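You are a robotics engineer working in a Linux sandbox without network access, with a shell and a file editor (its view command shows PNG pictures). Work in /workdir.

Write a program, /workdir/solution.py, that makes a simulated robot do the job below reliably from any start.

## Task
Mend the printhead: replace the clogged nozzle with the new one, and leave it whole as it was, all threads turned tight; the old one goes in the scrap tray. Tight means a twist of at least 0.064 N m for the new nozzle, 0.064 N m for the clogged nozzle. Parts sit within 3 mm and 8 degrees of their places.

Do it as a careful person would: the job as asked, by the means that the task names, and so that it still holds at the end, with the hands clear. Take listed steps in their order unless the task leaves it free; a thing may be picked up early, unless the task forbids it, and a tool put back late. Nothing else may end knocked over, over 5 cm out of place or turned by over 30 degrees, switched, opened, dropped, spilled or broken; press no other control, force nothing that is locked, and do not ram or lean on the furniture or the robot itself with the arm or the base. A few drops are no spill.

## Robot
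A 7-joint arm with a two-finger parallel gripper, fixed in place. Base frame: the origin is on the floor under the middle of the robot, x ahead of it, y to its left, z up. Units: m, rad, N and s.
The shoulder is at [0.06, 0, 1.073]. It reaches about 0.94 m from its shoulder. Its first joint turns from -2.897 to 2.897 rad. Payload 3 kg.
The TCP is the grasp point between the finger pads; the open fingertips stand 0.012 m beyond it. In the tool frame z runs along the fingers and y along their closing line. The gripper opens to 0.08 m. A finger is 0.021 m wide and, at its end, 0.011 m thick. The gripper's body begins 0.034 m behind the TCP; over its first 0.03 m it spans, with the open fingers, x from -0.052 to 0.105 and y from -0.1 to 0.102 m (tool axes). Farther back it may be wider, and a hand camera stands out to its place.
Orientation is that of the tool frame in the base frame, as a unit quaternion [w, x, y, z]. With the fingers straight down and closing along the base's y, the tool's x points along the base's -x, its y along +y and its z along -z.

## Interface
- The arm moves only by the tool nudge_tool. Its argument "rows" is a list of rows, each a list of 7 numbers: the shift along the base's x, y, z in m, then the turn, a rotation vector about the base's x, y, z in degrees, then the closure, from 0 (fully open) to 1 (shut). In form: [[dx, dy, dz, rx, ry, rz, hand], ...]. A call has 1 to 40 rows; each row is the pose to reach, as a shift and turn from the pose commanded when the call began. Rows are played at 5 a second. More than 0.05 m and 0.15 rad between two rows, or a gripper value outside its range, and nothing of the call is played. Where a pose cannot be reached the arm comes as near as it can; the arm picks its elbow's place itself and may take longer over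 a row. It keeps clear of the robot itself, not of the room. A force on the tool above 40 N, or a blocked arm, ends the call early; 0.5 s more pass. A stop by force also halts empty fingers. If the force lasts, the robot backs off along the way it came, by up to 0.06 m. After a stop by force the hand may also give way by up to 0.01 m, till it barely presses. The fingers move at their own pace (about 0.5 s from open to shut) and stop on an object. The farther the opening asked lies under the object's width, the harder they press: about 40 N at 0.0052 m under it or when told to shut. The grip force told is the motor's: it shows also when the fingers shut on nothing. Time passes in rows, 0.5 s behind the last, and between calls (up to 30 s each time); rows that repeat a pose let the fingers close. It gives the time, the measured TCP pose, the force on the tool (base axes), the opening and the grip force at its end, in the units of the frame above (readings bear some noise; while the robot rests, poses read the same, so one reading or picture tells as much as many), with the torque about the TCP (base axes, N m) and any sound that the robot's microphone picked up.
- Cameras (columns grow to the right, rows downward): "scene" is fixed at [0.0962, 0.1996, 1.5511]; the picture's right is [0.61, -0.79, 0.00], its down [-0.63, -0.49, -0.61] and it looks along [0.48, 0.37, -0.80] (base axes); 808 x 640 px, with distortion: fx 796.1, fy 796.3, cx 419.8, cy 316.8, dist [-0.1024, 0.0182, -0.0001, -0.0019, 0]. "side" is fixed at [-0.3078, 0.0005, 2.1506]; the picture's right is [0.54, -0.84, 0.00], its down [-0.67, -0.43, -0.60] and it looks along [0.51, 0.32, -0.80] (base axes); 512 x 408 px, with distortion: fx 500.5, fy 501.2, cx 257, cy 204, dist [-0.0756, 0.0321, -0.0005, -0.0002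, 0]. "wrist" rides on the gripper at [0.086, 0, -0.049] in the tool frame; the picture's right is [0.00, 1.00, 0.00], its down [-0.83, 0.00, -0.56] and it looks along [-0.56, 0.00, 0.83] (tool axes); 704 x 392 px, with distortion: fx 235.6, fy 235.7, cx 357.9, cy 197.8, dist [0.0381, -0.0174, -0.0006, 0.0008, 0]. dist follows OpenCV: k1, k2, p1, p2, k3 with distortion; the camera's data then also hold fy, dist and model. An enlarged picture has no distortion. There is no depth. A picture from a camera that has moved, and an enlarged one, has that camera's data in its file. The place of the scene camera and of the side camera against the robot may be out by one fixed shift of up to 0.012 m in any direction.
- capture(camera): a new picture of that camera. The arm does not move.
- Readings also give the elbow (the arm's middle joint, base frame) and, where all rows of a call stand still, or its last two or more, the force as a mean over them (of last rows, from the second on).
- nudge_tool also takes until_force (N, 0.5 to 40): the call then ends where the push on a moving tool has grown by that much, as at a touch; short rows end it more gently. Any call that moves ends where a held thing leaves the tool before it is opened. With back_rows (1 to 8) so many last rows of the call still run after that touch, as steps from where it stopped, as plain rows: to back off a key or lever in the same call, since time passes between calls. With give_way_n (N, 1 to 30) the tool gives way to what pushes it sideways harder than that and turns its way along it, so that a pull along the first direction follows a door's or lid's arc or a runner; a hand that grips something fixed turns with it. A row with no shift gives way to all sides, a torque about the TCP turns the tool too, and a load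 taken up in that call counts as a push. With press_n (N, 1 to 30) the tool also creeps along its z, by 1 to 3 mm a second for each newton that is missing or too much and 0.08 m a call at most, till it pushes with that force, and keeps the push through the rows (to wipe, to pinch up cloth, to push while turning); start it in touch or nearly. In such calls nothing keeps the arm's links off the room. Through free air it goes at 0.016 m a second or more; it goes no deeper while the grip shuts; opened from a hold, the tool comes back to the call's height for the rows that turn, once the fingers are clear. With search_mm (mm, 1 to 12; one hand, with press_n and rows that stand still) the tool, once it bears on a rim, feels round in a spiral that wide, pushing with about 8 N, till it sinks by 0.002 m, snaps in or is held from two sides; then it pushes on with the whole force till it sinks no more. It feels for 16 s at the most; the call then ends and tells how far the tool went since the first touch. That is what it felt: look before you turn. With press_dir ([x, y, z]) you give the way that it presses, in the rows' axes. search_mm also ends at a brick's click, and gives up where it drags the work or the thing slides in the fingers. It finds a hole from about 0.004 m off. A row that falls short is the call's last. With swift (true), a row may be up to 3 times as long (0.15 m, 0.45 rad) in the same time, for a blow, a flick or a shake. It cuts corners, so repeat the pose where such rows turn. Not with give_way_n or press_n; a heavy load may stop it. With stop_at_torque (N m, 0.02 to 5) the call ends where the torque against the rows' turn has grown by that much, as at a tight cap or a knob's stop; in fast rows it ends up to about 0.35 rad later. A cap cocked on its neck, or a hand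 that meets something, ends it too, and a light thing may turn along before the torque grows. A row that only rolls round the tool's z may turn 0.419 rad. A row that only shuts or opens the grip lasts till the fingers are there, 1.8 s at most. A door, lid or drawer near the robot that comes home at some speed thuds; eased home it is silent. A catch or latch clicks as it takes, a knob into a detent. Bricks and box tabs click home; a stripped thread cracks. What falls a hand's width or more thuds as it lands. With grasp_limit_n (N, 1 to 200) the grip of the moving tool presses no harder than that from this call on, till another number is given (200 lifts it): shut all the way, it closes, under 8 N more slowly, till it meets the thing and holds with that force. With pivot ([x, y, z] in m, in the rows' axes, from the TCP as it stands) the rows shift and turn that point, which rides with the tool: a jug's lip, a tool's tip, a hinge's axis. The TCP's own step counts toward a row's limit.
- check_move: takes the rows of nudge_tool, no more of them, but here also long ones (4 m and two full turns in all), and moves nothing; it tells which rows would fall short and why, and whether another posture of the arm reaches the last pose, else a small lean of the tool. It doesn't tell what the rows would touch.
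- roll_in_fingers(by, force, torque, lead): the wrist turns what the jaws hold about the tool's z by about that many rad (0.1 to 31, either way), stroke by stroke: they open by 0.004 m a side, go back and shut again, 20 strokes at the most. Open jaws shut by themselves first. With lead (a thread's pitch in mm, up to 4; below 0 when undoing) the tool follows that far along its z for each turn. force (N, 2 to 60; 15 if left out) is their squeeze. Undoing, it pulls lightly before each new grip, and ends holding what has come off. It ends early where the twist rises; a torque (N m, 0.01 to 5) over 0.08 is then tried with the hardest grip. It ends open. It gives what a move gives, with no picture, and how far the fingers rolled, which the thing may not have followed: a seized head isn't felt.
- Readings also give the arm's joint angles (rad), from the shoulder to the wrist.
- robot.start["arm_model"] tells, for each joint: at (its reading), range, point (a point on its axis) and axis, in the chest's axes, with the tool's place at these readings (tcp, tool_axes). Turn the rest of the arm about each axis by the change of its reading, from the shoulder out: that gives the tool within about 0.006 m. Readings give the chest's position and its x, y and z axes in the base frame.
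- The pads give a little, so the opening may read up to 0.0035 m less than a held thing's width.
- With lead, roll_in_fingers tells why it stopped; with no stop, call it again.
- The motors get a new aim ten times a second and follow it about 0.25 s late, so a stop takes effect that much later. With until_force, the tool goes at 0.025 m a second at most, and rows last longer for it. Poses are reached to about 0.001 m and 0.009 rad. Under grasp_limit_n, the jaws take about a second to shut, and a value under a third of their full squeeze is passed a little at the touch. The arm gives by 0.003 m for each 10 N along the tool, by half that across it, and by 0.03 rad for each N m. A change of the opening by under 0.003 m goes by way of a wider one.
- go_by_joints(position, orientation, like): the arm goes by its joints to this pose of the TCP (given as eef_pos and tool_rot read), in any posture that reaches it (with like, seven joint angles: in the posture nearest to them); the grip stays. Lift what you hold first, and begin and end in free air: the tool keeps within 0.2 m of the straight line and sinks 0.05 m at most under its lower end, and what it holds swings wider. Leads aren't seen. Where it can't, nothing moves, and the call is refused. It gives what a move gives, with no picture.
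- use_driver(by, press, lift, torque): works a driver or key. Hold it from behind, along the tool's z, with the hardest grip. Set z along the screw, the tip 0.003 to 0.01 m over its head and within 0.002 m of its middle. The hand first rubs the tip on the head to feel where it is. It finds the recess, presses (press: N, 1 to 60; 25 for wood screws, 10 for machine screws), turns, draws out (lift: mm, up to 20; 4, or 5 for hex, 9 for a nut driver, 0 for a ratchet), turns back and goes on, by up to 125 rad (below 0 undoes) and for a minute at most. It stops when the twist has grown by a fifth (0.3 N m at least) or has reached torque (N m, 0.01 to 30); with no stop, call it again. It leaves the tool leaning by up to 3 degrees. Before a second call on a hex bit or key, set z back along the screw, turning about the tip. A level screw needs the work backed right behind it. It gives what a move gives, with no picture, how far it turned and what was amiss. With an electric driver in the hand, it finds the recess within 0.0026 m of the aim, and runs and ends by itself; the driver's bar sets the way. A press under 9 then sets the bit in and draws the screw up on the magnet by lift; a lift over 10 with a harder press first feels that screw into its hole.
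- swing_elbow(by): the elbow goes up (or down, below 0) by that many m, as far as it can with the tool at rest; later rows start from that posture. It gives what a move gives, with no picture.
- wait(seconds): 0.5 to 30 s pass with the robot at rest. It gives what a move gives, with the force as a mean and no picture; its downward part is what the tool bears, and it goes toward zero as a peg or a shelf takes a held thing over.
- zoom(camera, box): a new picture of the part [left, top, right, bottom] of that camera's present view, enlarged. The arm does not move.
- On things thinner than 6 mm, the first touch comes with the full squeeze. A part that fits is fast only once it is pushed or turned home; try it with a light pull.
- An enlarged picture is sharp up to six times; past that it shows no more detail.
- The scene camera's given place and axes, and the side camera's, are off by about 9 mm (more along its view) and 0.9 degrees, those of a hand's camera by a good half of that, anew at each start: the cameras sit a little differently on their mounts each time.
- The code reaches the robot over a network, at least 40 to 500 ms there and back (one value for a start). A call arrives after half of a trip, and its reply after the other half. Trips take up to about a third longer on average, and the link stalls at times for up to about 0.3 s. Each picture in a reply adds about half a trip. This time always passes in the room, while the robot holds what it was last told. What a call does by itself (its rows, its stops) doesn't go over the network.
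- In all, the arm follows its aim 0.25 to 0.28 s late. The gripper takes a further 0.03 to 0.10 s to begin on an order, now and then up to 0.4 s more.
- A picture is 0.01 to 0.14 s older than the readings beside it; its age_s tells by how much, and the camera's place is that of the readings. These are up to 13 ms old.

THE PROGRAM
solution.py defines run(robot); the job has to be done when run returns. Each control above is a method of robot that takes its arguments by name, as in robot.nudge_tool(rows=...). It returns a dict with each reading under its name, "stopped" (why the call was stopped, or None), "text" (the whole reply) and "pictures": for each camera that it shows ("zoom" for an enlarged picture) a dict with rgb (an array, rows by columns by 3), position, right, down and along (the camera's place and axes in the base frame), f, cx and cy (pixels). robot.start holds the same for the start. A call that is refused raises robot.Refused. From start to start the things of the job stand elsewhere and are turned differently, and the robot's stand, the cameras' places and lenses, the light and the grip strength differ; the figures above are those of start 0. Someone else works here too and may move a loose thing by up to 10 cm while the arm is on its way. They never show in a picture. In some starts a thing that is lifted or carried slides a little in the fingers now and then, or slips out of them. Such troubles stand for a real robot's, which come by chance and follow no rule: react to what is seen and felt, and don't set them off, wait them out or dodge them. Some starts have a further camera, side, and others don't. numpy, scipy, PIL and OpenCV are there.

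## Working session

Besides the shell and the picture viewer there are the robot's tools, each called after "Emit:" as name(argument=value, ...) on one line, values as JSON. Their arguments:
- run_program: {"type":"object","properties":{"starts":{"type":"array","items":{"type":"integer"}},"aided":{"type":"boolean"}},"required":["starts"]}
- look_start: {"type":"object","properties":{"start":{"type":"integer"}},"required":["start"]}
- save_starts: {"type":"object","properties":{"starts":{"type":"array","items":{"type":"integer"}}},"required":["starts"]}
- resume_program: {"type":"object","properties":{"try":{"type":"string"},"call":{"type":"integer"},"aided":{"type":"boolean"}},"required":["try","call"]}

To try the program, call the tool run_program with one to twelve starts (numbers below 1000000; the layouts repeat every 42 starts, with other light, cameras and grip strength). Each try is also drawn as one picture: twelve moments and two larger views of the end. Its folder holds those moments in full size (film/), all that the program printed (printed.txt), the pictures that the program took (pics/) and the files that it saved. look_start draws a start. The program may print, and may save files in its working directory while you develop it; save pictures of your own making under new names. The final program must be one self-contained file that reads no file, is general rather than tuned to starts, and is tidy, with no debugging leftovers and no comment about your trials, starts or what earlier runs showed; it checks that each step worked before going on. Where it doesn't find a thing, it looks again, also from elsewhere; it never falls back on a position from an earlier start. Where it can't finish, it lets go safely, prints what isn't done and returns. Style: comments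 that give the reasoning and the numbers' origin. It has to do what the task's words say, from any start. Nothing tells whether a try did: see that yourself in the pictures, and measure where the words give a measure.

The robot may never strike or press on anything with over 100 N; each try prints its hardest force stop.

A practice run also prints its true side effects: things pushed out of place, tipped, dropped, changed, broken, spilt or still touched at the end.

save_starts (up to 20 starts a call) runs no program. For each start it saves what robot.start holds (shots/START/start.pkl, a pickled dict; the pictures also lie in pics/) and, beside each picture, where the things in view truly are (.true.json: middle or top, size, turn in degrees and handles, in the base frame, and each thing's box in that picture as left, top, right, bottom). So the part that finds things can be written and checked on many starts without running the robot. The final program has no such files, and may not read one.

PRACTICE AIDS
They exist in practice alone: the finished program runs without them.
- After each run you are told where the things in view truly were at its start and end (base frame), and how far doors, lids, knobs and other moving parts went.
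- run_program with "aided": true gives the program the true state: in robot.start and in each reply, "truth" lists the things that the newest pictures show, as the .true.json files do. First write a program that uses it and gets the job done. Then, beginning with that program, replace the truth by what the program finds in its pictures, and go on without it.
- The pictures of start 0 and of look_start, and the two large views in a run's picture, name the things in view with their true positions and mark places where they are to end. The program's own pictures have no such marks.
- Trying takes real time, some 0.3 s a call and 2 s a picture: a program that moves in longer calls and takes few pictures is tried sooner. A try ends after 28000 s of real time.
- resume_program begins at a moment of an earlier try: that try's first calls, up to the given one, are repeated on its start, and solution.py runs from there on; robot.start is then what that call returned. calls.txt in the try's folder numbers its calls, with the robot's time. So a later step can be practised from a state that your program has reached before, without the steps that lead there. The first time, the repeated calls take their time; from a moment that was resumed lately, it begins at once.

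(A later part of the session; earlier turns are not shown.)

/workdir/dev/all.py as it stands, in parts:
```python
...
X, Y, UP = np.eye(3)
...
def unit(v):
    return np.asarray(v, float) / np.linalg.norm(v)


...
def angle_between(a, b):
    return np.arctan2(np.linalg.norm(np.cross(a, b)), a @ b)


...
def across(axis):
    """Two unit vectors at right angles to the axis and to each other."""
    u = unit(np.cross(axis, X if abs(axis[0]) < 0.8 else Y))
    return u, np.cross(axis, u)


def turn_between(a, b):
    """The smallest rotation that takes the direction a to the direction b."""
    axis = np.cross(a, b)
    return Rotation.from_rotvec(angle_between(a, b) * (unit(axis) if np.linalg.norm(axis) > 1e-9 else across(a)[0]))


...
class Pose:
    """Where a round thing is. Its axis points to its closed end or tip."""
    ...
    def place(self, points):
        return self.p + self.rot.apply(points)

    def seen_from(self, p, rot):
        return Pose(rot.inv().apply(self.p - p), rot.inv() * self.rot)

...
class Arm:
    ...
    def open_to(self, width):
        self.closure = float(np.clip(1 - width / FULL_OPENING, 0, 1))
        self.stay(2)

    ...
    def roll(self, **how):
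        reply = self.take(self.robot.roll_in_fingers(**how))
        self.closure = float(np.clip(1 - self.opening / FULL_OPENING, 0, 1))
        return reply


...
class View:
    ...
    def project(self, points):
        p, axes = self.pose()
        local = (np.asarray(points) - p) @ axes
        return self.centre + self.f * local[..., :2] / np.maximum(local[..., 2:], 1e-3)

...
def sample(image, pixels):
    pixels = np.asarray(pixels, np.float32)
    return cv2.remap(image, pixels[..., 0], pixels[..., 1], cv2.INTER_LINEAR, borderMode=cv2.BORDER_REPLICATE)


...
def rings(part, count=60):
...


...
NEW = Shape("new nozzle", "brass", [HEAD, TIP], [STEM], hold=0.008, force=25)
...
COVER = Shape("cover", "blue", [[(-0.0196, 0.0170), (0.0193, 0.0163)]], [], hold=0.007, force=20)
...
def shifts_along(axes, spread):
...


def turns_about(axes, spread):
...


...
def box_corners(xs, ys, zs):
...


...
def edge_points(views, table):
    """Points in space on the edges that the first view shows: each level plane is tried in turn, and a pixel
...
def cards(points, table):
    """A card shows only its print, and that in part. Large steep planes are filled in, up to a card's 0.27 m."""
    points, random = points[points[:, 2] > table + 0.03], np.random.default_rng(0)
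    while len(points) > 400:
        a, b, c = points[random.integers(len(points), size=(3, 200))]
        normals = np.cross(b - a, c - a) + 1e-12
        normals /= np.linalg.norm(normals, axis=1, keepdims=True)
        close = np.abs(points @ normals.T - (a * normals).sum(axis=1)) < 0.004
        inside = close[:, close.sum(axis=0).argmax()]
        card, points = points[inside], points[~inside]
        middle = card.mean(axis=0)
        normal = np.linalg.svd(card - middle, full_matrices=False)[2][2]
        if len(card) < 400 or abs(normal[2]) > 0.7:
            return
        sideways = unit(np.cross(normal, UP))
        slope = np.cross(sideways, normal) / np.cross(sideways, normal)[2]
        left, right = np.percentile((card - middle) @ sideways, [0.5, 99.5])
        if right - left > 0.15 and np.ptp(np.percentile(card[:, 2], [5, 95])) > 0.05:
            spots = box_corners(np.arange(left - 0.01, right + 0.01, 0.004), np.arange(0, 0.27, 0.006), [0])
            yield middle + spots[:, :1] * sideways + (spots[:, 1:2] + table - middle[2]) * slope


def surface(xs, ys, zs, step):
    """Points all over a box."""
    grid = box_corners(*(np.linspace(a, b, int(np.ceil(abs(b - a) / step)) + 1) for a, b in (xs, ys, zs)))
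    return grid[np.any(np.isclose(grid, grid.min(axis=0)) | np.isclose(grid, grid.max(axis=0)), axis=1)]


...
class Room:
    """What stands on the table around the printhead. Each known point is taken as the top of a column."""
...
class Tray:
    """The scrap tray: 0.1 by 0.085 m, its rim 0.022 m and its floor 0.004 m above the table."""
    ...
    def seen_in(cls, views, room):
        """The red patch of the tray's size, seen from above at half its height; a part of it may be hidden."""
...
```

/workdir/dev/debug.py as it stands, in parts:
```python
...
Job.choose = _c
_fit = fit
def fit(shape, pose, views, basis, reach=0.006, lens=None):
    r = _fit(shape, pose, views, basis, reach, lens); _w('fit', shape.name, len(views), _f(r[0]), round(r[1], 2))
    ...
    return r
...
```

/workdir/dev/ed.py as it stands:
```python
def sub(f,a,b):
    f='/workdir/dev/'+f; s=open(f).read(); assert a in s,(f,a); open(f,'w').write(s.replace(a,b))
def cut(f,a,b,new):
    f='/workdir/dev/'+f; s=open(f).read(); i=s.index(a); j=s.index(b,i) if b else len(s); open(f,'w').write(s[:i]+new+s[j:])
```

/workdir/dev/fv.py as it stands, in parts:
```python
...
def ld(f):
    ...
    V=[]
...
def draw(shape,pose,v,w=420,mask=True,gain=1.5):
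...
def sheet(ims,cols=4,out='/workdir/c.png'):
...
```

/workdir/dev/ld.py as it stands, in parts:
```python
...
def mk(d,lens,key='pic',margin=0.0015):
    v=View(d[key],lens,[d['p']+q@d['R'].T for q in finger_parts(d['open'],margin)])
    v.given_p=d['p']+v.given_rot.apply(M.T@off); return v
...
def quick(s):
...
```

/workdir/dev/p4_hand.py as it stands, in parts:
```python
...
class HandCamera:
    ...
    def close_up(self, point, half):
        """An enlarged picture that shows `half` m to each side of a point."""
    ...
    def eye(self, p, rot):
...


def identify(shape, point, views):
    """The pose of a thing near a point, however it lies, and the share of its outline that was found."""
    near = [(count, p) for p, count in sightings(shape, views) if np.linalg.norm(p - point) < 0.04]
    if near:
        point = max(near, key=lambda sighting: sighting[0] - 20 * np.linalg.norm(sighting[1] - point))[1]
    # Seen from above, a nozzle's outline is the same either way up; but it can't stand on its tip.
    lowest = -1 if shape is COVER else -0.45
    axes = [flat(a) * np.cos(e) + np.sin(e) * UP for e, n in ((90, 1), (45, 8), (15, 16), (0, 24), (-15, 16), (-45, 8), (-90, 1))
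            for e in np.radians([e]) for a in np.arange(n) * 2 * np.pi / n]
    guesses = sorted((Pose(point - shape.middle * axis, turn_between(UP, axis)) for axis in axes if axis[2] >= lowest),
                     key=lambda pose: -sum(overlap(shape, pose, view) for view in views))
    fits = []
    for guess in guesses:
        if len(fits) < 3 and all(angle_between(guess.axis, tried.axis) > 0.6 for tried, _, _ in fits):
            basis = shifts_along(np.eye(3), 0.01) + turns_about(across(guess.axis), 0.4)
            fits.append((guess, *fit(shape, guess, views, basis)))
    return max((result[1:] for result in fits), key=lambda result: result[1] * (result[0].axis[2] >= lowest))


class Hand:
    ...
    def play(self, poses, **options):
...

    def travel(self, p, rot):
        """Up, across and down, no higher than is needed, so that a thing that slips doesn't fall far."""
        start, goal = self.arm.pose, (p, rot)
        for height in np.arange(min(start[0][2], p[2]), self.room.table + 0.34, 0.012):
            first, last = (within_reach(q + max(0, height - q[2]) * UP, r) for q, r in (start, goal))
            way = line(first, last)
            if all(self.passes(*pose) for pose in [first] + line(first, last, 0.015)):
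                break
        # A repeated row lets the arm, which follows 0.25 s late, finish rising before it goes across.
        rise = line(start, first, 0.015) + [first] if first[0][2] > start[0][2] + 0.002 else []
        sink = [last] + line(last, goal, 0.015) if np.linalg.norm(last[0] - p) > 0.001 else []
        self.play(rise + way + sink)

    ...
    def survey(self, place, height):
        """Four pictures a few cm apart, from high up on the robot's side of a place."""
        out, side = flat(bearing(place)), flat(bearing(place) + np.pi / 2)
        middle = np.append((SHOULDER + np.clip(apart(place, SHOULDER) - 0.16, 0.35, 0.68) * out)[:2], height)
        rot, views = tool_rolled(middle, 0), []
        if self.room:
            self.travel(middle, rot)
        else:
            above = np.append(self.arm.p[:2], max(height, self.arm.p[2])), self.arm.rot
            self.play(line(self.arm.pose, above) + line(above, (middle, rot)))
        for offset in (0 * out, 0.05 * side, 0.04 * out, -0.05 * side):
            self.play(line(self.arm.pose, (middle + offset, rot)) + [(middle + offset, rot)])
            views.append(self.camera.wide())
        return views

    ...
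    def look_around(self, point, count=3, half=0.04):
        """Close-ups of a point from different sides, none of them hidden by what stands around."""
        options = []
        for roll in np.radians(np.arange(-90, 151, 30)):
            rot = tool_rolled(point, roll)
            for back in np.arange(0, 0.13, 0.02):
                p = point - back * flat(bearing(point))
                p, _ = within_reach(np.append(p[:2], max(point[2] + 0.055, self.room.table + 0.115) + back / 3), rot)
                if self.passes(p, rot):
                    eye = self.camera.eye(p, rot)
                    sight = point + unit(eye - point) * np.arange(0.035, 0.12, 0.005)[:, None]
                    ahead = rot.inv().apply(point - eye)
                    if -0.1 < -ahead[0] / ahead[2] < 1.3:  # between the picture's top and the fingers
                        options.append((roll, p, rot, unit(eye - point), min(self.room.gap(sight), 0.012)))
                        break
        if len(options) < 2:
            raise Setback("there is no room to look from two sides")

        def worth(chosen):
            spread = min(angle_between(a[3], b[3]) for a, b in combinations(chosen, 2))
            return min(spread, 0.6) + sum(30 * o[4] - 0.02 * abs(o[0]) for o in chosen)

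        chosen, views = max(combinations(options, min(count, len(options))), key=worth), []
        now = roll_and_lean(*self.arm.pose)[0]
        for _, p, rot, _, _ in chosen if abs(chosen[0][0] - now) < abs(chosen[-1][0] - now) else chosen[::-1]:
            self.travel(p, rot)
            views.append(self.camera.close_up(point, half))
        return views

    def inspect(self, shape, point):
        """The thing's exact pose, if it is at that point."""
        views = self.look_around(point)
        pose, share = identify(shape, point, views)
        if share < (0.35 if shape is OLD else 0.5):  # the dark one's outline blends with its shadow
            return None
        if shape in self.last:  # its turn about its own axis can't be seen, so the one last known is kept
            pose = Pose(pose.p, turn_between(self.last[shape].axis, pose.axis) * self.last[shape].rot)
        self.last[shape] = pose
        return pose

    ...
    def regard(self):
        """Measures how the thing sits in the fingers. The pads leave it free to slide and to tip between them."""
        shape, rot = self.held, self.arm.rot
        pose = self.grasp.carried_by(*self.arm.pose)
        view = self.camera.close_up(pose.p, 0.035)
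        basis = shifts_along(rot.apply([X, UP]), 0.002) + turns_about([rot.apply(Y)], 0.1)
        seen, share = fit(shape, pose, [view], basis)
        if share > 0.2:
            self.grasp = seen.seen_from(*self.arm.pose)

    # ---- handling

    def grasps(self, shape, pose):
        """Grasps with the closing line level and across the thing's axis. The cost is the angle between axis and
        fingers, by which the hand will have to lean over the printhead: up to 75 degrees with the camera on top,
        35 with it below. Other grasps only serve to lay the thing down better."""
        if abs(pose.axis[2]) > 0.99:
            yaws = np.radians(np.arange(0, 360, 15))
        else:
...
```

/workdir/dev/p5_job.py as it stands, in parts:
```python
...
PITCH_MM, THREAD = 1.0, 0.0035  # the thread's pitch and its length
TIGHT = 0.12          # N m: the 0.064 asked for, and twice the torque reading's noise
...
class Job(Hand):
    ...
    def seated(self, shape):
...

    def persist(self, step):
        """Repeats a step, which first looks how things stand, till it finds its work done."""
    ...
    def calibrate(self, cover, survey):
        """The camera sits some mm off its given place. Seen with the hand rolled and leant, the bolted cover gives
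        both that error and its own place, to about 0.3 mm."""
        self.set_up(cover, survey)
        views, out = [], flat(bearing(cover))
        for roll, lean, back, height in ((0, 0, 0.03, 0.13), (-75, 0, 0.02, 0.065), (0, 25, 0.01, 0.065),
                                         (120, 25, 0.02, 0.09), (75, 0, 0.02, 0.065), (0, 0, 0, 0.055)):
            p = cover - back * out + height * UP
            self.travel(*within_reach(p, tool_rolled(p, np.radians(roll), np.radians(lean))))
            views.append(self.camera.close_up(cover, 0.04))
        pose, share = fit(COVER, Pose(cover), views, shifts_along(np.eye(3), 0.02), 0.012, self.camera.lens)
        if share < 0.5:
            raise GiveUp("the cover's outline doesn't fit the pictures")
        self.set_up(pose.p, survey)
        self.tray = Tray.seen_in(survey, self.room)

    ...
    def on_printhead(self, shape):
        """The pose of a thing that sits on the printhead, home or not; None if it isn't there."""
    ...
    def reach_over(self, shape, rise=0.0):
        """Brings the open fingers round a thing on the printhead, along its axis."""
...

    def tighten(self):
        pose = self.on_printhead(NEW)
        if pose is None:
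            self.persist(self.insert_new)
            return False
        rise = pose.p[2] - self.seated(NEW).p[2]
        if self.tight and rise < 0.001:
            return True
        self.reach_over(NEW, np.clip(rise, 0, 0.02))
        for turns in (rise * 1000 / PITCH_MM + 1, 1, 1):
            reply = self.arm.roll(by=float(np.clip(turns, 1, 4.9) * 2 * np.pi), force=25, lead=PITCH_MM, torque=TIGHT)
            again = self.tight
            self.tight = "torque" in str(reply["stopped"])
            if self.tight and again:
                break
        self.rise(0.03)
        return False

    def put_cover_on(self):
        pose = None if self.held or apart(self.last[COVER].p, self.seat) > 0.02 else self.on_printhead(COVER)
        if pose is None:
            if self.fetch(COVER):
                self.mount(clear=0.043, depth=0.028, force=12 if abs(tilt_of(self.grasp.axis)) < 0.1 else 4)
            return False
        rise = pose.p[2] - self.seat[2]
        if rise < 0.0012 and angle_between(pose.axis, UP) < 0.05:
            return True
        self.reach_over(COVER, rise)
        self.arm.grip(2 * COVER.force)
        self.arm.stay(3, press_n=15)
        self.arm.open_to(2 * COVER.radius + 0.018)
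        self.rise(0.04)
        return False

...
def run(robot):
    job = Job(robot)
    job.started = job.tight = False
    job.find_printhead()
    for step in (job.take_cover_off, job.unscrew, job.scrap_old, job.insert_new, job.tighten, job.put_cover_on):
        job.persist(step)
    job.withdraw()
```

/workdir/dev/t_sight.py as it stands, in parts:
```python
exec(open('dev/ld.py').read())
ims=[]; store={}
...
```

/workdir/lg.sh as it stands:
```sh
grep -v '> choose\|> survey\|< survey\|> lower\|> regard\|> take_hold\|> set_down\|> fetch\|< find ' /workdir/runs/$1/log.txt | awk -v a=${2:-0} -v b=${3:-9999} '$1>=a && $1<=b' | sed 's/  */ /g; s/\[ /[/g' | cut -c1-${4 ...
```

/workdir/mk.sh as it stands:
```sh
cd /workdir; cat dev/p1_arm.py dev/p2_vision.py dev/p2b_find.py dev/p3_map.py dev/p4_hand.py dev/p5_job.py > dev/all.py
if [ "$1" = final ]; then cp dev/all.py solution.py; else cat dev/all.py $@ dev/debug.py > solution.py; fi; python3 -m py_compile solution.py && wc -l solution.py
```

```bash
cd /workdir; sh lg.sh 016_start0 125 330 170 | grep -v 'reach_over\|< choose\|< lower\|> on_print\|> inspect' | head -120; sh lg.sh 016_start1 60 100 | tail -12; grep -c check runs/016_start0/log.txt
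```

```text
125 337 fit new nozzle 2 P([480.4 556.1 830.7] ax[-0.008 0.002 1. ]) 0.95
125 337 < on_printhead P([480.4 556.1 830.7] ax[-0.008 0.002 1. ])
125 337 < insert_new True
125 337 > tighten
130 349 fit new nozzle 2 P([480. 556. 830.8] ax[-0.024 -0.005 1. ]) 0.92
130 349 < on_printhead P([480. 556. 830.8] ax[-0.024 -0.005 1. ])
137 359 . nudge {'until_force': 3.5} -> [0.4801, 0.5555, 0.8395] F [-0.5, 0.2, -0.1] op 0.0328 | 
141 424 . roll_ {'by': 29.078375104304758, 'force': 25, 'lead': 1.0, 'torque': 0.12} -> [0.4805, 0.5555, 0.8369] F [0.2, 0.5, 0.5] op 0.0245 17.802 7 | 
142 446 . roll_ {'by': 6.283185307179586, 'force': 25, 'lead': 1.0, 'torque': 0.12} -> [0.4805, 0.5558, 0.8367] F [0.5, -1.6, 0.0] op 0.0246 1.1 3 | the twist at the wris
143 458 . roll_ {'by': 6.283185307179586, 'force': 25, 'lead': 1.0, 'torque': 0.12} -> [0.4805, 0.5558, 0.8367] F [0.7, 0.2, -0.9] op 0.0246 0.017 2 | the twist at the wr
144 459 < tighten False
144 459 > tighten
149 470 fit new nozzle 2 P([480.1 556.1 828.4] ax[-0.024 0. 1. ]) 0.84
149 470 < on_printhead P([480.1 556.1 828.4] ax[-0.024 0. 1. ])
156 487 . nudge {'until_force': 3.5} -> [0.4804, 0.5552, 0.8359] F [0.0, -0.2, -0.1] op 0.0328 | 
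160 503 . roll_ {'by': 14.361618287084246, 'force': 25, 'lead': 1.0, 'torque': 0.12} -> [0.4806, 0.556, 0.8355] F [-0.5, -0.9, -0.1] op 0.0244 0.297 2 | the twist at the 
161 505 < tighten False
161 505 > tighten
166 516 fit new nozzle 2 P([480.5 556.1 828.3] ax[-0.033 -0.027 0.999]) 0.83
166 516 < on_printhead P([480.5 556.1 828.3] ax[-0.033 -0.027 0.999])
173 532 . nudge {'until_force': 3.5} -> [0.4803, 0.5555, 0.8366] F [0.0, 0.1, 0.5] op 0.0335 | 
175 545 . roll_ {'by': 13.362896112020929, 'force': 25, 'lead': 1.0, 'torque': 0.12} -> [0.48, 0.5557, 0.8355] F [0.1, 0.5, 0.4] op 0.0246 0.035 2 | the twist at the wris
176 547 < tighten False
176 547 > tighten
181 559 fit new nozzle 2 P([480.4 556.1 828.3] ax[-0.029 -0.024 0.999]) 0.83
181 559 < on_printhead P([480.4 556.1 828.3] ax[-0.029 -0.024 0.999])
188 575 . nudge {'until_force': 3.5} -> [0.4797, 0.5556, 0.8372] F [0.3, 1.0, 0.0] op 0.0335 | 
192 591 . roll_ {'by': 13.591262004667175, 'force': 25, 'lead': 1.0, 'torque': 0.12} -> [0.4798, 0.5557, 0.8363] F [-0.5, -0.5, -0.3] op 0.0244 0.017 2 | the twist at the
193 592 < tighten False
193 592 > tighten
198 604 fit new nozzle 2 P([480.5 556. 827.9] ax[-0.024 -0.02 0.999]) 0.86
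198 604 < on_printhead P([480.5 556. 827.9] ax[-0.024 -0.02 0.999])
198 604 < tighten True
198 604 > put_cover_on
198 604 > find cover
214 634 fit cover 3 P([634.4 513.2 760.7] ax[-0.007 0.004 1. ]) 0.63
214 634 fit cover 3 P([634.5 513.4 759. ] ax[-0.01 0.009 -1. ]) 0.65
214 634 fit cover 3 P([633.4 514.4 767.3] ax[-0.588 0.508 0.629]) 0.26
214 634 < inspect P([634.5 513.4 759. ] ax[-0.01 0.009 -1. ])
214 634 truth ([0.635, 0.513, 0.76], 'tilt', 0, 'yaw', -13.0)
214 634 > pick cover P([634.5 513.4 759. ] ax[-0.01 0.009 -1. ])
218 644 fit cover 1 P([634.6 514.7 759. ] ax[-0.01 0.009 -1. ]) 0.58
220 649 . nudge {'until_force': 3.5} -> [0.6347, 0.514, 0.7645] F [0.5, 0.2, -1.0] op 0.0516 | 
224 654 . nudge {'grasp_limit_n': 20} -> [0.6353, 0.5131, 0.7655] F [-0.6, 0.5, 0.1] op 0.0331 | 
224 654 grasp P([-0.3 0. 6.5] ax[-0.01 0.012 1. ]) tilt -179.4 world P([635.3 513.4 759. ] ax[-0.01 0.009 -1. ]) ([0.635, 0.513, 0.76], 'tilt', 0, 'yaw', -13.0)
226 657 fit cover 1 P([633.9 513.6 810.2] ax[-0.013 0.007 -1. ]) 0.5
226 657 grasp P([-0.8 -0. 5.4] ax[-0.009 0.012 1. ]) tilt -179.5 world P([633.9 513.6 810.2] ax[-0.013 0.007 -1. ]) ([0.634, 0.513, 0.811], 'tilt', 0, 'yaw', -13.0)
226 657 > park
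229 668 fit cover 1 P([516.8 440.2 822.3] ax[-0.753 0.008 -0.658]) 0.51
229 668 grasp P([-0.7 -0. 5.3] ax[-0.016 0.012 1. ]) tilt -179.1 world P([516.8 440.2 822.3] ax[-0.753 0.008 -0.658]) ([0.516, 0.44, 0.822], 'tilt', 50, 'yaw', -98.0)
230 672 . nudge {'until_force': 2.5} -> [0.5177, 0.4397, 0.7691] F [-0.1, -0.7, 0.6] op 0.0331 | stopped in row 12: the force on the tool changed by as much 
232 676 < fetch False
232 676 < put_cover_on False
232 676 > put_cover_on
232 676 > find cover
248 706 fit cover 3 P([527.6 442.8 757.7] ax[0.997 0.073 -0.008]) 0.58
248 706 fit cover 3 P([527. 442.8 757.4] ax[-0.999 -0.047 -0.019]) 0.59
248 706 fit cover 3 P([527.5 440.9 763. ] ax[-0.786 0.151 -0.599]) 0.26
248 706 < inspect P([527. 442.8 757.4] ax[-0.999 -0.047 -0.019])
248 706 truth ([0.528, 0.443, 0.756], 'tilt', 90, 'yaw', -86.0)
248 706 > pick cover P([527. 442.8 757.4] ax[-0.999 -0.047 -0.019])
255 716 fit cover 1 P([527.8 442.7 757.4] ax[-0.999 -0.047 -0.019]) 0.66
257 721 . nudge {'until_force': 3.5} -> [0.5309, 0.4425, 0.7631] F [-0.6, 0.4, 0.6] op 0.0516 | 
261 726 . nudge {'grasp_limit_n': 20} -> [0.5295, 0.4435, 0.7636] F [-0.5, 0.8, -0.8] op 0.033 | 
261 726 grasp P([-0.9 -0. 6.6] ax[0.855 -0.001 0.519]) tilt 121.2 world P([527. 443.4 757.5] ax[-0.999 -0.047 -0.019]) ([0.528, 0.443, 0.756], 'tilt', 90, 'yaw', -87.0)
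263 729 fit cover 1 P([529.2 442.1 804.9] ax[-0.999 -0.047 0.022]) 0.48
263 729 grasp P([-4.2 0. 7.5] ax[0.876 -0.001 0.483]) tilt 118.9 world P([529.2 442.1 804.9] ax[-0.999 -0.047 0.022]) ([0.528, 0.442, 0.806], 'tilt', 90, 'yaw', -87.0)
263 729 > park
266 741 fit cover 1 P([634.1 505.2 813.3] ax[0.496 -0.867 0.043]) 0.49
266 741 grasp P([-4.6 0. 7.7] ax[0.884 -0.001 0.467]) tilt 117.8 world P([634.1 505.2 813.3] ax[0.496 -0.867 0.043]) ([0.635, 0.504, 0.815], 'tilt', 90, 'yaw', 30.0)
267 745 . nudge {'until_force': 2.5} -> [0.6355, 0.5051, 0.7644] F [-0.5, 1.1, -0.2] op 0.033 | 
269 748 < fetch False
269 748 < put_cover_on False
269 748 > put_cover_on
269 748 > find cover
285 780 fit cover 3 P([636.9 503.9 758.2] ax[-0.501 0.865 0.023]) 0.61
285 780 fit cover 3 P([637.1 503.4 758.3] ax[0.515 -0.857 -0.005]) 0.59
285 780 fit cover 3 P([637.3 502.9 759.3] ax[0.547 -0.786 -0.287]) 0.28
285 780 < inspect P([636.9 503.9 758.2] ax[-0.501 0.865 0.023])
285 780 truth ([0.637, 0.504, 0.756], 'tilt', 90, 'yaw', 30.0)
285 780 > pick cover P([636.9 503.9 758.2] ax[-0.501 0.865 0.023])
292 793 fit cover 1 P([636.7 504.2 758.2] ax[-0.501 0.865 0.023]) 0.72
294 798 . nudge {'until_force': 3.5} -> [0.6363, 0.5036, 0.7654] F [0.3, 0.4, 0.1] op 0.0522 | 
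298 804 . nudge {'grasp_limit_n': 20} -> [0.6373, 0.5037, 0.7654] F [0.4, 0.3, 0.1] op 0.0333 | 
298 804 grasp P([0.3 0. 7.2] ax[-0.998 -0.004 0.067]) tilt -93.8 world P([637.1 504. 758.2] ax[-0.501 0.865 0.023]) ([0.637, 0.504, 0.756], 'tilt', 90, 'yaw', 30.0)
300 806 fit cover 1 P([635.9 506.3 806. ] ax[-0.501 0.865 0.022]) 0.59
300 806 grasp P([-2.1 0. 9.4] ax[-0.998 -0.004 0.067]) tilt -93.8 world P([635.9 506.3 806. ] ax[-0.501 0.865 0.022]) ([0.637, 0.504, 0.806], 'tilt', 90, 'yaw', 30.0)
300 806 > park
303 816 fit cover 1 P([465.9 443. 814.4] ax[-0.771 -0.633 -0.064]) 0.6
303 816 grasp P([-2.1 0. 9.4] ax[-0.998 -0.004 0.06 ]) tilt -93.4 world P([465.9 443. 814.4] ax[-0.771 -0.633 -0.064]) ([0.468, 0.444, 0.814], 'tilt', 95, 'yaw', 131.0)
304 820 . nudge {'until_force': 2.5} -> [0.4666, 0.4433, 0.7667] F [-0.5, -0.2, -0.2] op 0.0333 | stopped in row 12: the force on the tool changed by as much 
306 824 < fetch False
306 824 < put_cover_on False
306 824 > put_cover_on
306 824 > find cover
322 862 fit cover 3 P([468.1 444.7 757.4] ax[-0.755 -0.656 0.005]) 0.7
322 862 fit cover 3 P([468.5 445.2 757.6] ax[0.761 0.649 0.02 ]) 0.66
322 862 fit cover 3 P([468.1 444.8 757.3] ax[-0.759 -0.651 -0.005]) 0.63
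322 862 < inspect P([468.1 444.7 757.4] ax[-0.755 -0.656 0.005])
322 862 truth ([0.468, 0.445, 0.756], 'tilt', 90, 'yaw', 130.0)
322 862 > pick cover P([468.1 444.7 757.4] ax[-0.755 -0.656 0.005])
329 877 fit cover 1 P([468.9 445.9 757.4] ax[-0.755 -0.656 0.005]) 0.78
 83 207 > inspect clogged nozzle [367.3 546.5 746.3]
 83 207 ! inspect Setback('there is no room to look from two sides')
 83 207 ! find Setback('there is no room to look from two sides')
 83 207 ! scrap_old Setback('there is no room to look from two sides')
 84 216 > scrap_old
 84 216 > find clogged nozzle
 94 223 > inspect clogged nozzle [365.4 543.2 751.1]
 94 223 ! inspect Setback('there is no room to look from two sides')
 94 223 ! find Setback('there is no room to look from two sides')
 94 223 ! scrap_old Setback('there is no room to look from two sides')
 95 230 > scrap_old
 95 230 > find clogged nozzle
0
```

```bash
cd /workdir; python3 dev/fv.py 016_start0 149 198 214 248 322 263 300 229; sh lg.sh 016_start0 95 125 200 | grep -v 'reach_over\|< choose\|< lower\|> on_print\|> inspect'; sh lg.sh 016_start1 0 83 | grep 'choose\|fit\|roll_'
```

```text
 95 277 fit new nozzle 3 P([528.9 484. 766.8] ax[-0.024 0.014 1. ]) 0.79
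 95 277 fit new nozzle 3 P([529.2 483.9 766.9] ax[-0.548 0.587 0.596]) 0.39
 95 277 fit new nozzle 3 P([528.4 484.8 767. ] ax[0.556 -0.61 0.564]) 0.43
 95 277 < inspect P([528.9 484. 766.8] ax[-0.024 0.014 1. ])
 95 277 truth ([0.529, 0.484, 0.76], 'tilt', 0, 'yaw', -152.0)
 95 277 > pick new nozzle P([528.9 484. 766.8] ax[-0.024 0.014 1. ])
102 290 fit new nozzle 1 P([527.9 485. 766.8] ax[-0.024 0.014 1. ]) 1.0
104 296 . nudge {'until_force': 3.5} -> [0.5293, 0.4834, 0.7742] F [-0.6, -0.7, -0.1] op 0.0336 | 
108 301 . nudge {'grasp_limit_n': 25} -> [0.5284, 0.4839, 0.7754] F [0.5, 0.0, 0.7] op 0.0146 | 
108 301 grasp P([0.2 -0. 8.6] ax[-0.028 0.007 -1. ]) tilt -1.6 world P([528.5 483.8 766.8] ax[-0.024 0.014 1. ]) ([0.529, 0.484, 0.76], 'tilt', 0, 'yaw', -152.0)
110 303 fit new nozzle 1 P([527.9 484.9 816.1] ax[-0.041 0.044 0.998]) 0.47
110 303 grasp P([-1.8 -0. 8.9] ax[-0.063 0.007 -0.998]) tilt -3.6 world P([527.9 484.9 816.1] ax[-0.041 0.044 0.998]) ([0.529, 0.483, 0.81], 'tilt', 0, 'yaw', -152.0)
110 303 < fetch True
110 303 > mount
113 313 fit new nozzle 1 P([480.7 556.6 866.4] ax[0.02 0.009 1. ]) 0.41
113 313 grasp P([-1.7 0. 8.8] ax[-0.082 0.007 -0.997]) tilt -4.7 world P([480.7 556.6 866.4] ax[0.02 0.009 1. ]) ([0.479, 0.556, 0.86], 'tilt', 3, 'yaw', 118.0)
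117 318 . nudge {'press_n': 4, 'press_dir': [0, 0, -1]} -> [0.4783, 0.5557, 0.8541] F [0.5, -0.4, -1.0] op 0.0146 | 
118 322 . nudge {'press_n': 4, 'press_dir': [0, 0, -1], 'search_mm': 5} -> [0.4792, 0.5552, 0.8388] F [0.7, 0.1, -0.3] op 0.0145 | stopped in row 3: it sank and bears again, or is held from t
120 326 < insert_new False
120 326 > insert_new
125 337 fit new nozzle 2 P([480.4 556.1 830.7] ax[-0.008 0.002 1. ]) 0.95
125 337 < on_printhead P([480.4 556.1 830.7] ax[-0.008 0.002 1. ])
125 337 < insert_new True
125 337 > tighten
 21 34 fit cover 6 P([530.1 455.6 818.2] ax[0. 0. 1.]) 0.87
 22 34 < choose ([530.1 455.6 825.2], z[0. 0. -1.]x[-0.51 -0.86 0. ])
 34 56 < choose ([650. 368.6 767.5], z[-0.01 -0. -1. ]x[-0.94 -0.34 0.01])
 36 60 fit cover 1 P([649.7 367.8 813.2] ax[-0.043 -0.011 0.999]) 0.62
 40 67 < choose ([530.1 455.6 834.2], z[0. 0. -1.]x[-0.72 -0.7 0. ])
 50 142 . roll_ {'by': -18.84955592153876, 'force': 25, 'lead': -1.0} -> [0.5305, 0.4554, 0.8371] F [0.5, -0.1, 0.3] op 0.0243 -16.406 6 | 
 51 159 . roll_ {'by': -18.84955592153876, 'force': 25, 'lead': -1.0} -> [0.5301, 0.4555, 0.8416] F [0.3, 0.2, 0.6] op 0.0147 -3.142 2 | it has come off its thread and is still held
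 56 169 fit clogged nozzle 1 P([325. 481.4 893.5] ax[-0.018 -0.033 0.999]) 0.51
 57 169 < choose ([355.7 550.6 772.9], z[-0.43 0.26 -0.87]x[-0.74 0.45 0.5 ])
```

View /workdir/c.png

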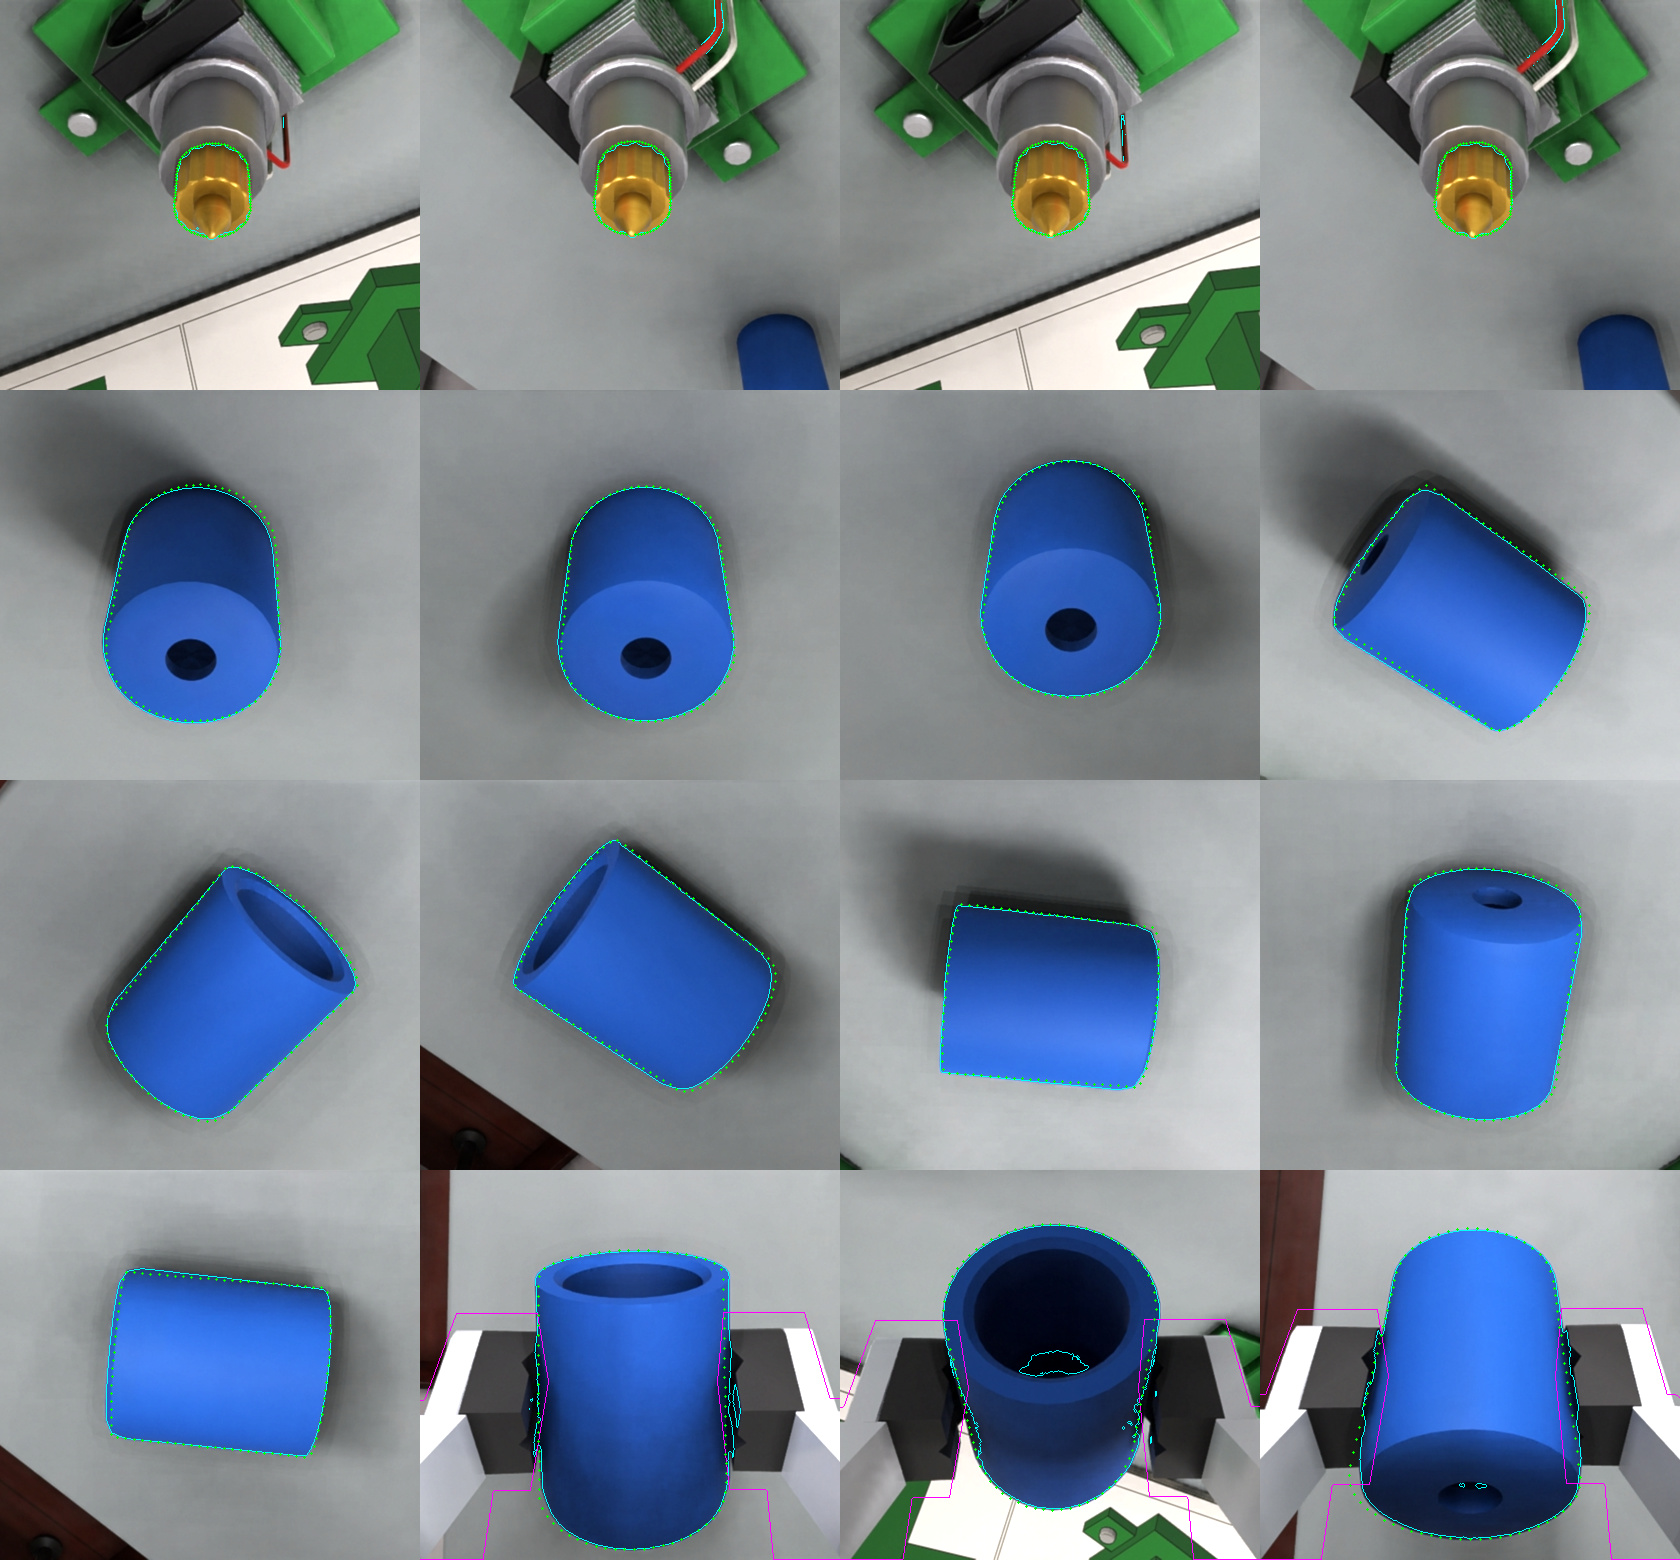

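```bash
cd /workdir; python3 - <<'E'
exec(open('dev/ed.py').read())
cut('p3_map.py',"        left, right = np.percentile","\n\ndef surface",'''        # A card's print covers well over 100 squares of 1 cm; a row of things that lie in one plane by chance doesn't.
        squares = np.unique(np.round(np.column_stack([(card - middle) @ sideways, card[:, 2]]) * 100), axis=0)
        columns, counts = np.unique(squares[:, 0], return_counts=True)
        columns = columns[counts >= 3] / 100
        if counts[counts >= 3].sum() > 100 and abs(normal[2]) > 0.15:
            spots = box_corners(np.arange(columns[0] - 0.02, columns[-1] + 0.02, 0.004), np.arange(0, 0.27, 0.006), [0])
            yield middle + spots[:, :1] * sideways + (spots[:, 1:2] + table - middle[2]) * slope
''')
sub('p3_map.py',"Large steep planes are filled in","Large leaning planes are filled in")
sub('p4_hand.py','''    return max((result[1:] for result in fits), key=lambda result: result[1] * (result[0].axis[2] >= lowest))
''','''    pose, share = max((result[1:] for result in fits), key=lambda result: result[1] * (result[0].axis[2] >= lowest))
    if shape is COVER and closed_end(pose, views) < 0:
        turned = Pose(pose.p, turn_between(UP, -pose.axis))
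        return fit(shape, turned, views, shifts_along(np.eye(3), 0.01) + turns_about(across(pose.axis), 0.4), 0.003)
    return pose, share
''')
sub('p4_hand.py','def identify(','''def closed_end(pose, views):
    """Above 0 if the cover's axis points to its closed end. That end has a dark hole of radius 4.5 mm, the open
    one a dark bore of 13 mm, so the brightness steps up at one of these circles."""
    votes = 0.0
    for view in views:
        for end in (1, -1):
            facing = end * pose.axis @ unit(view.pose()[0] - pose.p - end * COVER.top * pose.axis)
            if facing > 0.15:
                circles = rings([(end * COVER.top, r) for r in (0.003, 0.0065, 0.0112, 0.0148)])
                blue = np.log(sample(view.rgb[..., 2], view.project(pose.place(circles)).reshape(4, -1, 2)) + 8)
                votes += end * facing * np.mean((blue[1] - blue[0]) - (blue[3] - blue[2]))
    return votes


def identify(''')
sub('p4_hand.py','''            self.travel(p, rot)
            views.append(self.camera.close_up(point, half))''','''            self.travel(p, rot, rest=3)
            views.append(self.camera.close_up(point, half))''')
sub('p4_hand.py','def travel(self, p, rot):','def travel(self, p, rot, rest=0):')
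sub('p4_hand.py','''so that a thing that slips doesn't fall far."""''','''so that a thing that slips doesn't fall far.
        Rows of rest let the arm come to a standstill for a picture."""''')
sub('p4_hand.py','self.play(rise + way + sink)','self.play(rise + way + sink + [goal] * rest)')
sub('p4_hand.py','+ [(middle + offset, rot)])','+ [(middle + offset, rot)] * 2)')
sub('p5_job.py','np.radians(roll), np.radians(lean))))','np.radians(roll), np.radians(lean))), rest=3)')
cut('p4_hand.py','        if share > 0.2:','    # ---- handling','''        # From one side, depth and tilt are good to 2 mm and 5 degrees; smaller changes are left to the sense of touch.
        if share > 0.25 and (np.linalg.norm(seen.p - pose.p) > 0.0025 or angle_between(seen.axis, pose.axis) > 0.1):
            self.grasp = seen.seen_from(*self.arm.pose)

''')
sub('p4_hand.py','''        if shape in self.last:  # its turn''','''        if pose.axis[2] > 0.997:  # within 4 degrees, which is the error, it stands upright
            pose = Pose(pose.p)
        if shape in self.last:  # its turn''')
cut('p5_job.py','    def tighten(self):','    def put_cover_on','''    def tighten(self):
        pose = self.on_printhead(NEW)
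        if pose is None:
            self.persist(self.insert_new)
            return False
        rise = pose.p[2] - self.seated(NEW).p[2]
        self.reach_over(NEW, np.clip(rise - 0.001, 0, 0.015))
        rolled, stops = 0.0, 0
        while stops < 2 and rolled < 6 * 2 * np.pi:
            # One stop might be noise; it is tight when a second call stops without getting any farther.
            reply = self.arm.roll(by=2 * 2 * np.pi, force=25, lead=PITCH_MM, torque=TIGHT)
            rolled += max(reply["fingers rolled"], 0.5)
            stops = 0 if "torque" not in str(reply["stopped"]) else stops + 1 if reply["fingers rolled"] < 0.5 else 1
        # A stop long before the thread's end means that the nozzle has caught askew.
        home = rise - rolled / (2 * np.pi) * PITCH_MM / 1000 < 0.0025
        if stops == 2 and not home:
            self.arm.roll(by=-rolled - np.pi, force=40, lead=-PITCH_MM)
            self.arm.open_to(0.034)
        self.rise(0.03)
        return stops == 2 and home

''')
sub('p5_job.py','job.started = job.tight = False','job.started = False')
sub('debug.py',"_fit = fit\n","""_update = Room.update
def _u(self, views):
    _update(self, views); np.savez_compressed(f"map{_ST['n']:03d}.npz", points=np.float32(self.points), free=np.float32(self.free), middle=self.middle)
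Room.update = _u
_fit = fit
""")
E
sh mk.sh; python3 dev/t_id.py 016_start0 214 248 285 322; cat > dev/t_room.py <<'E'
exec(open('dev/all.py').read()+open('dev/ld.py').read().split('\n',1)[1].replace("(d['open'],margin)","(d['open'])"))
for s in (0,2,3,5,6,10,14,15,16,17,23,25):
    L,lens,T,p=quick(s)
    V=[mk(d,lens) for d in L if d['tag']=='survey']
    P=edge_points(V,.74); P=P[P[:,2]>.746]; P=P[cKDTree(P).query_ball_point(P,0.007,return_length=True)>=6]
    r=Room(p.p,.74); t=Tray.seen_in(V,r)
    print(s,[(np.round(c[0]-p.p,2).tolist(),np.round(c[-1]-p.p,2).tolist()) for c in cards(P,.74)], t and (t.pose.p, t.pose.rot.as_rotvec(degrees=True)[2].round()), [(x['top'],x['yaw']) for x in L[0]['truth'] if 'top' in x])
E
python3 dev/t_room.py
```

```text
1427 solution.py
214 [0.6344 0.5132 0.7607] [-0.0082  0.0045  1.    ] 0.64 [np.float64(0.96), np.float64(0.97), np.float64(0.97)] ([0.635, 0.513, 0.76], 'tilt', 0, 'yaw', -13.0) 1.1
248 [0.527  0.4428 0.7575] [-0.9987 -0.0479 -0.0172] 0.6 [np.float64(0.96), np.float64(0.97), np.float64(0.95)] ([0.528, 0.443, 0.756], 'tilt', 90, 'yaw', -86.0) 0.7
285 [0.6369 0.5039 0.7582] [-0.501   0.8651  0.0232] 0.61 [np.float64(0.93), np.float64(0.98), np.float64(0.97)] ([0.637, 0.504, 0.756], 'tilt', 90, 'yaw', 30.0) 0.7
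322 [0.4681 0.4447 0.7574] [-0.7545 -0.6563  0.005 ] 0.7 [np.float64(0.97), np.float64(0.97), np.float64(0.96)] ([0.468, 0.445, 0.756], 'tilt', 90, 'yaw', 130.0) 0.7
0 [([0.32, 0.05, -0.08], [-0.12, 0.27, 0.19])] (array([0.36, 0.53, 0.74]), np.float64(5.0)) [([0.357, 0.529, 0.744], -175.0)]
2 [([0.22, 0.16, -0.08], [-0.25, 0.32, 0.19])] (array([0.53, 0.64, 0.74]), np.float64(7.0)) [([0.533, 0.639, 0.744], 6.0)]
3 [([0.37, 0.19, -0.08], [-0.11, 0.29, 0.19]), ([-0.39, 0.22, -0.08], [0.27, 0.32, 0.19])] (array([0.46, 0.68, 0.74]), np.float64(-3.0)) [([0.464, 0.677, 0.744], 177.0)]
5 [([-0.2, 0.18, -0.08], [0.27, 0.34, 0.19]), ([-0.38, 0.22, -0.08], [0.25, 0.35, 0.19])] (array([0.58, 0.49, 0.74]), np.float64(-80.0)) [([0.576, 0.489, 0.744], 99.0)]
6 [([0.3, 0.2, -0.08], [-0.4, 0.38, 0.19])] (array([0.33, 0.68, 0.74]), np.float64(18.0)) [([0.326, 0.681, 0.744], 19.0)]
10 [([0.29, -0.04, -0.08], [0.09, 0.42, 0.19]), ([0.29, -0.02, -0.08], [0.0, 0.52, 0.19])] (array([0.88, 0.15, 0.74]), np.float64(-47.0)) [([0.876, 0.152, 0.744], -48.0)]
14 [([-0.18, 0.16, -0.08], [0.29, 0.32, 0.19]), ([-0.43, 0.22, -0.08], [-0.26, 0.37, 0.19])] (array([0.14, 0.6 , 0.74]), np.float64(-13.0)) [([0.139, 0.597, 0.744], -13.0)]
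15 [([-0.14, 0.45, -0.08], [0.47, 0.03, 0.19])] (array([0.76, 0.25, 0.74]), np.float64(-68.0)) [([0.765, 0.249, 0.744], -68.0)]
16 [([0.26, 0.2, -0.08], [-0.22, 0.33, 0.19]), ([-0.39, 0.22, -0.08], [0.23, 0.36, 0.19])] (array([0.39, 0.59, 0.74]), np.float64(-6.0)) [([0.384, 0.586, 0.744], -6.0)]
17 [([-0.24, 0.18, -0.08], [0.25, 0.32, 0.19]), ([-0.42, 0.23, -0.08], [0.22, 0.33, 0.19])] (array([0.34, 0.72, 0.74]), np.float64(3.0)) [([0.343, 0.714, 0.744], 4.0)]
23 [([-0.45, 0.22, -0.08], [0.21, 0.33, 0.19]), ([-0.24, 0.17, -0.08], [0.24, 0.34, 0.19])] (array([0.32, 0.62, 0.74]), np.float64(-85.0)) [([0.318, 0.614, 0.744], -85.0)]
25 [([0.24, 0.16, -0.08], [-0.41, 0.39, 0.19]), ([-0.23, 0.2, -0.08], [0.25, 0.32, 0.19])] (array([0.35, 0.69, 0.74]), np.float64(51.0)) [([0.347, 0.69, 0.744], -129.0)]
```

```bash
cd /workdir; cat > dev/t_end.py <<'E'
exec(open('/workdir/dev/fv.py').read().split("if __name__")[0])
ims=[]
for n in sys.argv[2:]:
    s,g,p,V,d=ld(f'/workdir/runs/{sys.argv[1]}/fit{int(n):03d}.pkl')
    q,sh=identify(s,g.p,V); print(n,q.axis,[round(closed_end(q,[v]),2) for v in V])
    for v in V:
        for x in v.project(q.place(rings([(COVER.top,r) for r in (0.003, 0.0065)],30))): cv2.circle(v.rgb,(int(x[0]),int(x[1])),1,(255,0,0),-1)
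        ims.append(draw(s,q,v,280,False))
sheet(ims,6)
E
python3 dev/t_end.py 016_start0 214 248 285 322
```

```text
214 [-0.0082  0.0045  1.    ] [np.float64(1.12), np.float64(1.2), np.float64(1.24)]
248 [-0.9987 -0.0479 -0.0172] [np.float64(0.07), np.float64(0.04), np.float64(-0.01)]
285 [-0.501   0.8651  0.0232] [np.float64(-0.01), 0.0, np.float64(0.18)]
322 [-0.7545 -0.6563  0.005 ] [0.0, np.float64(0.2), 0.0]
```

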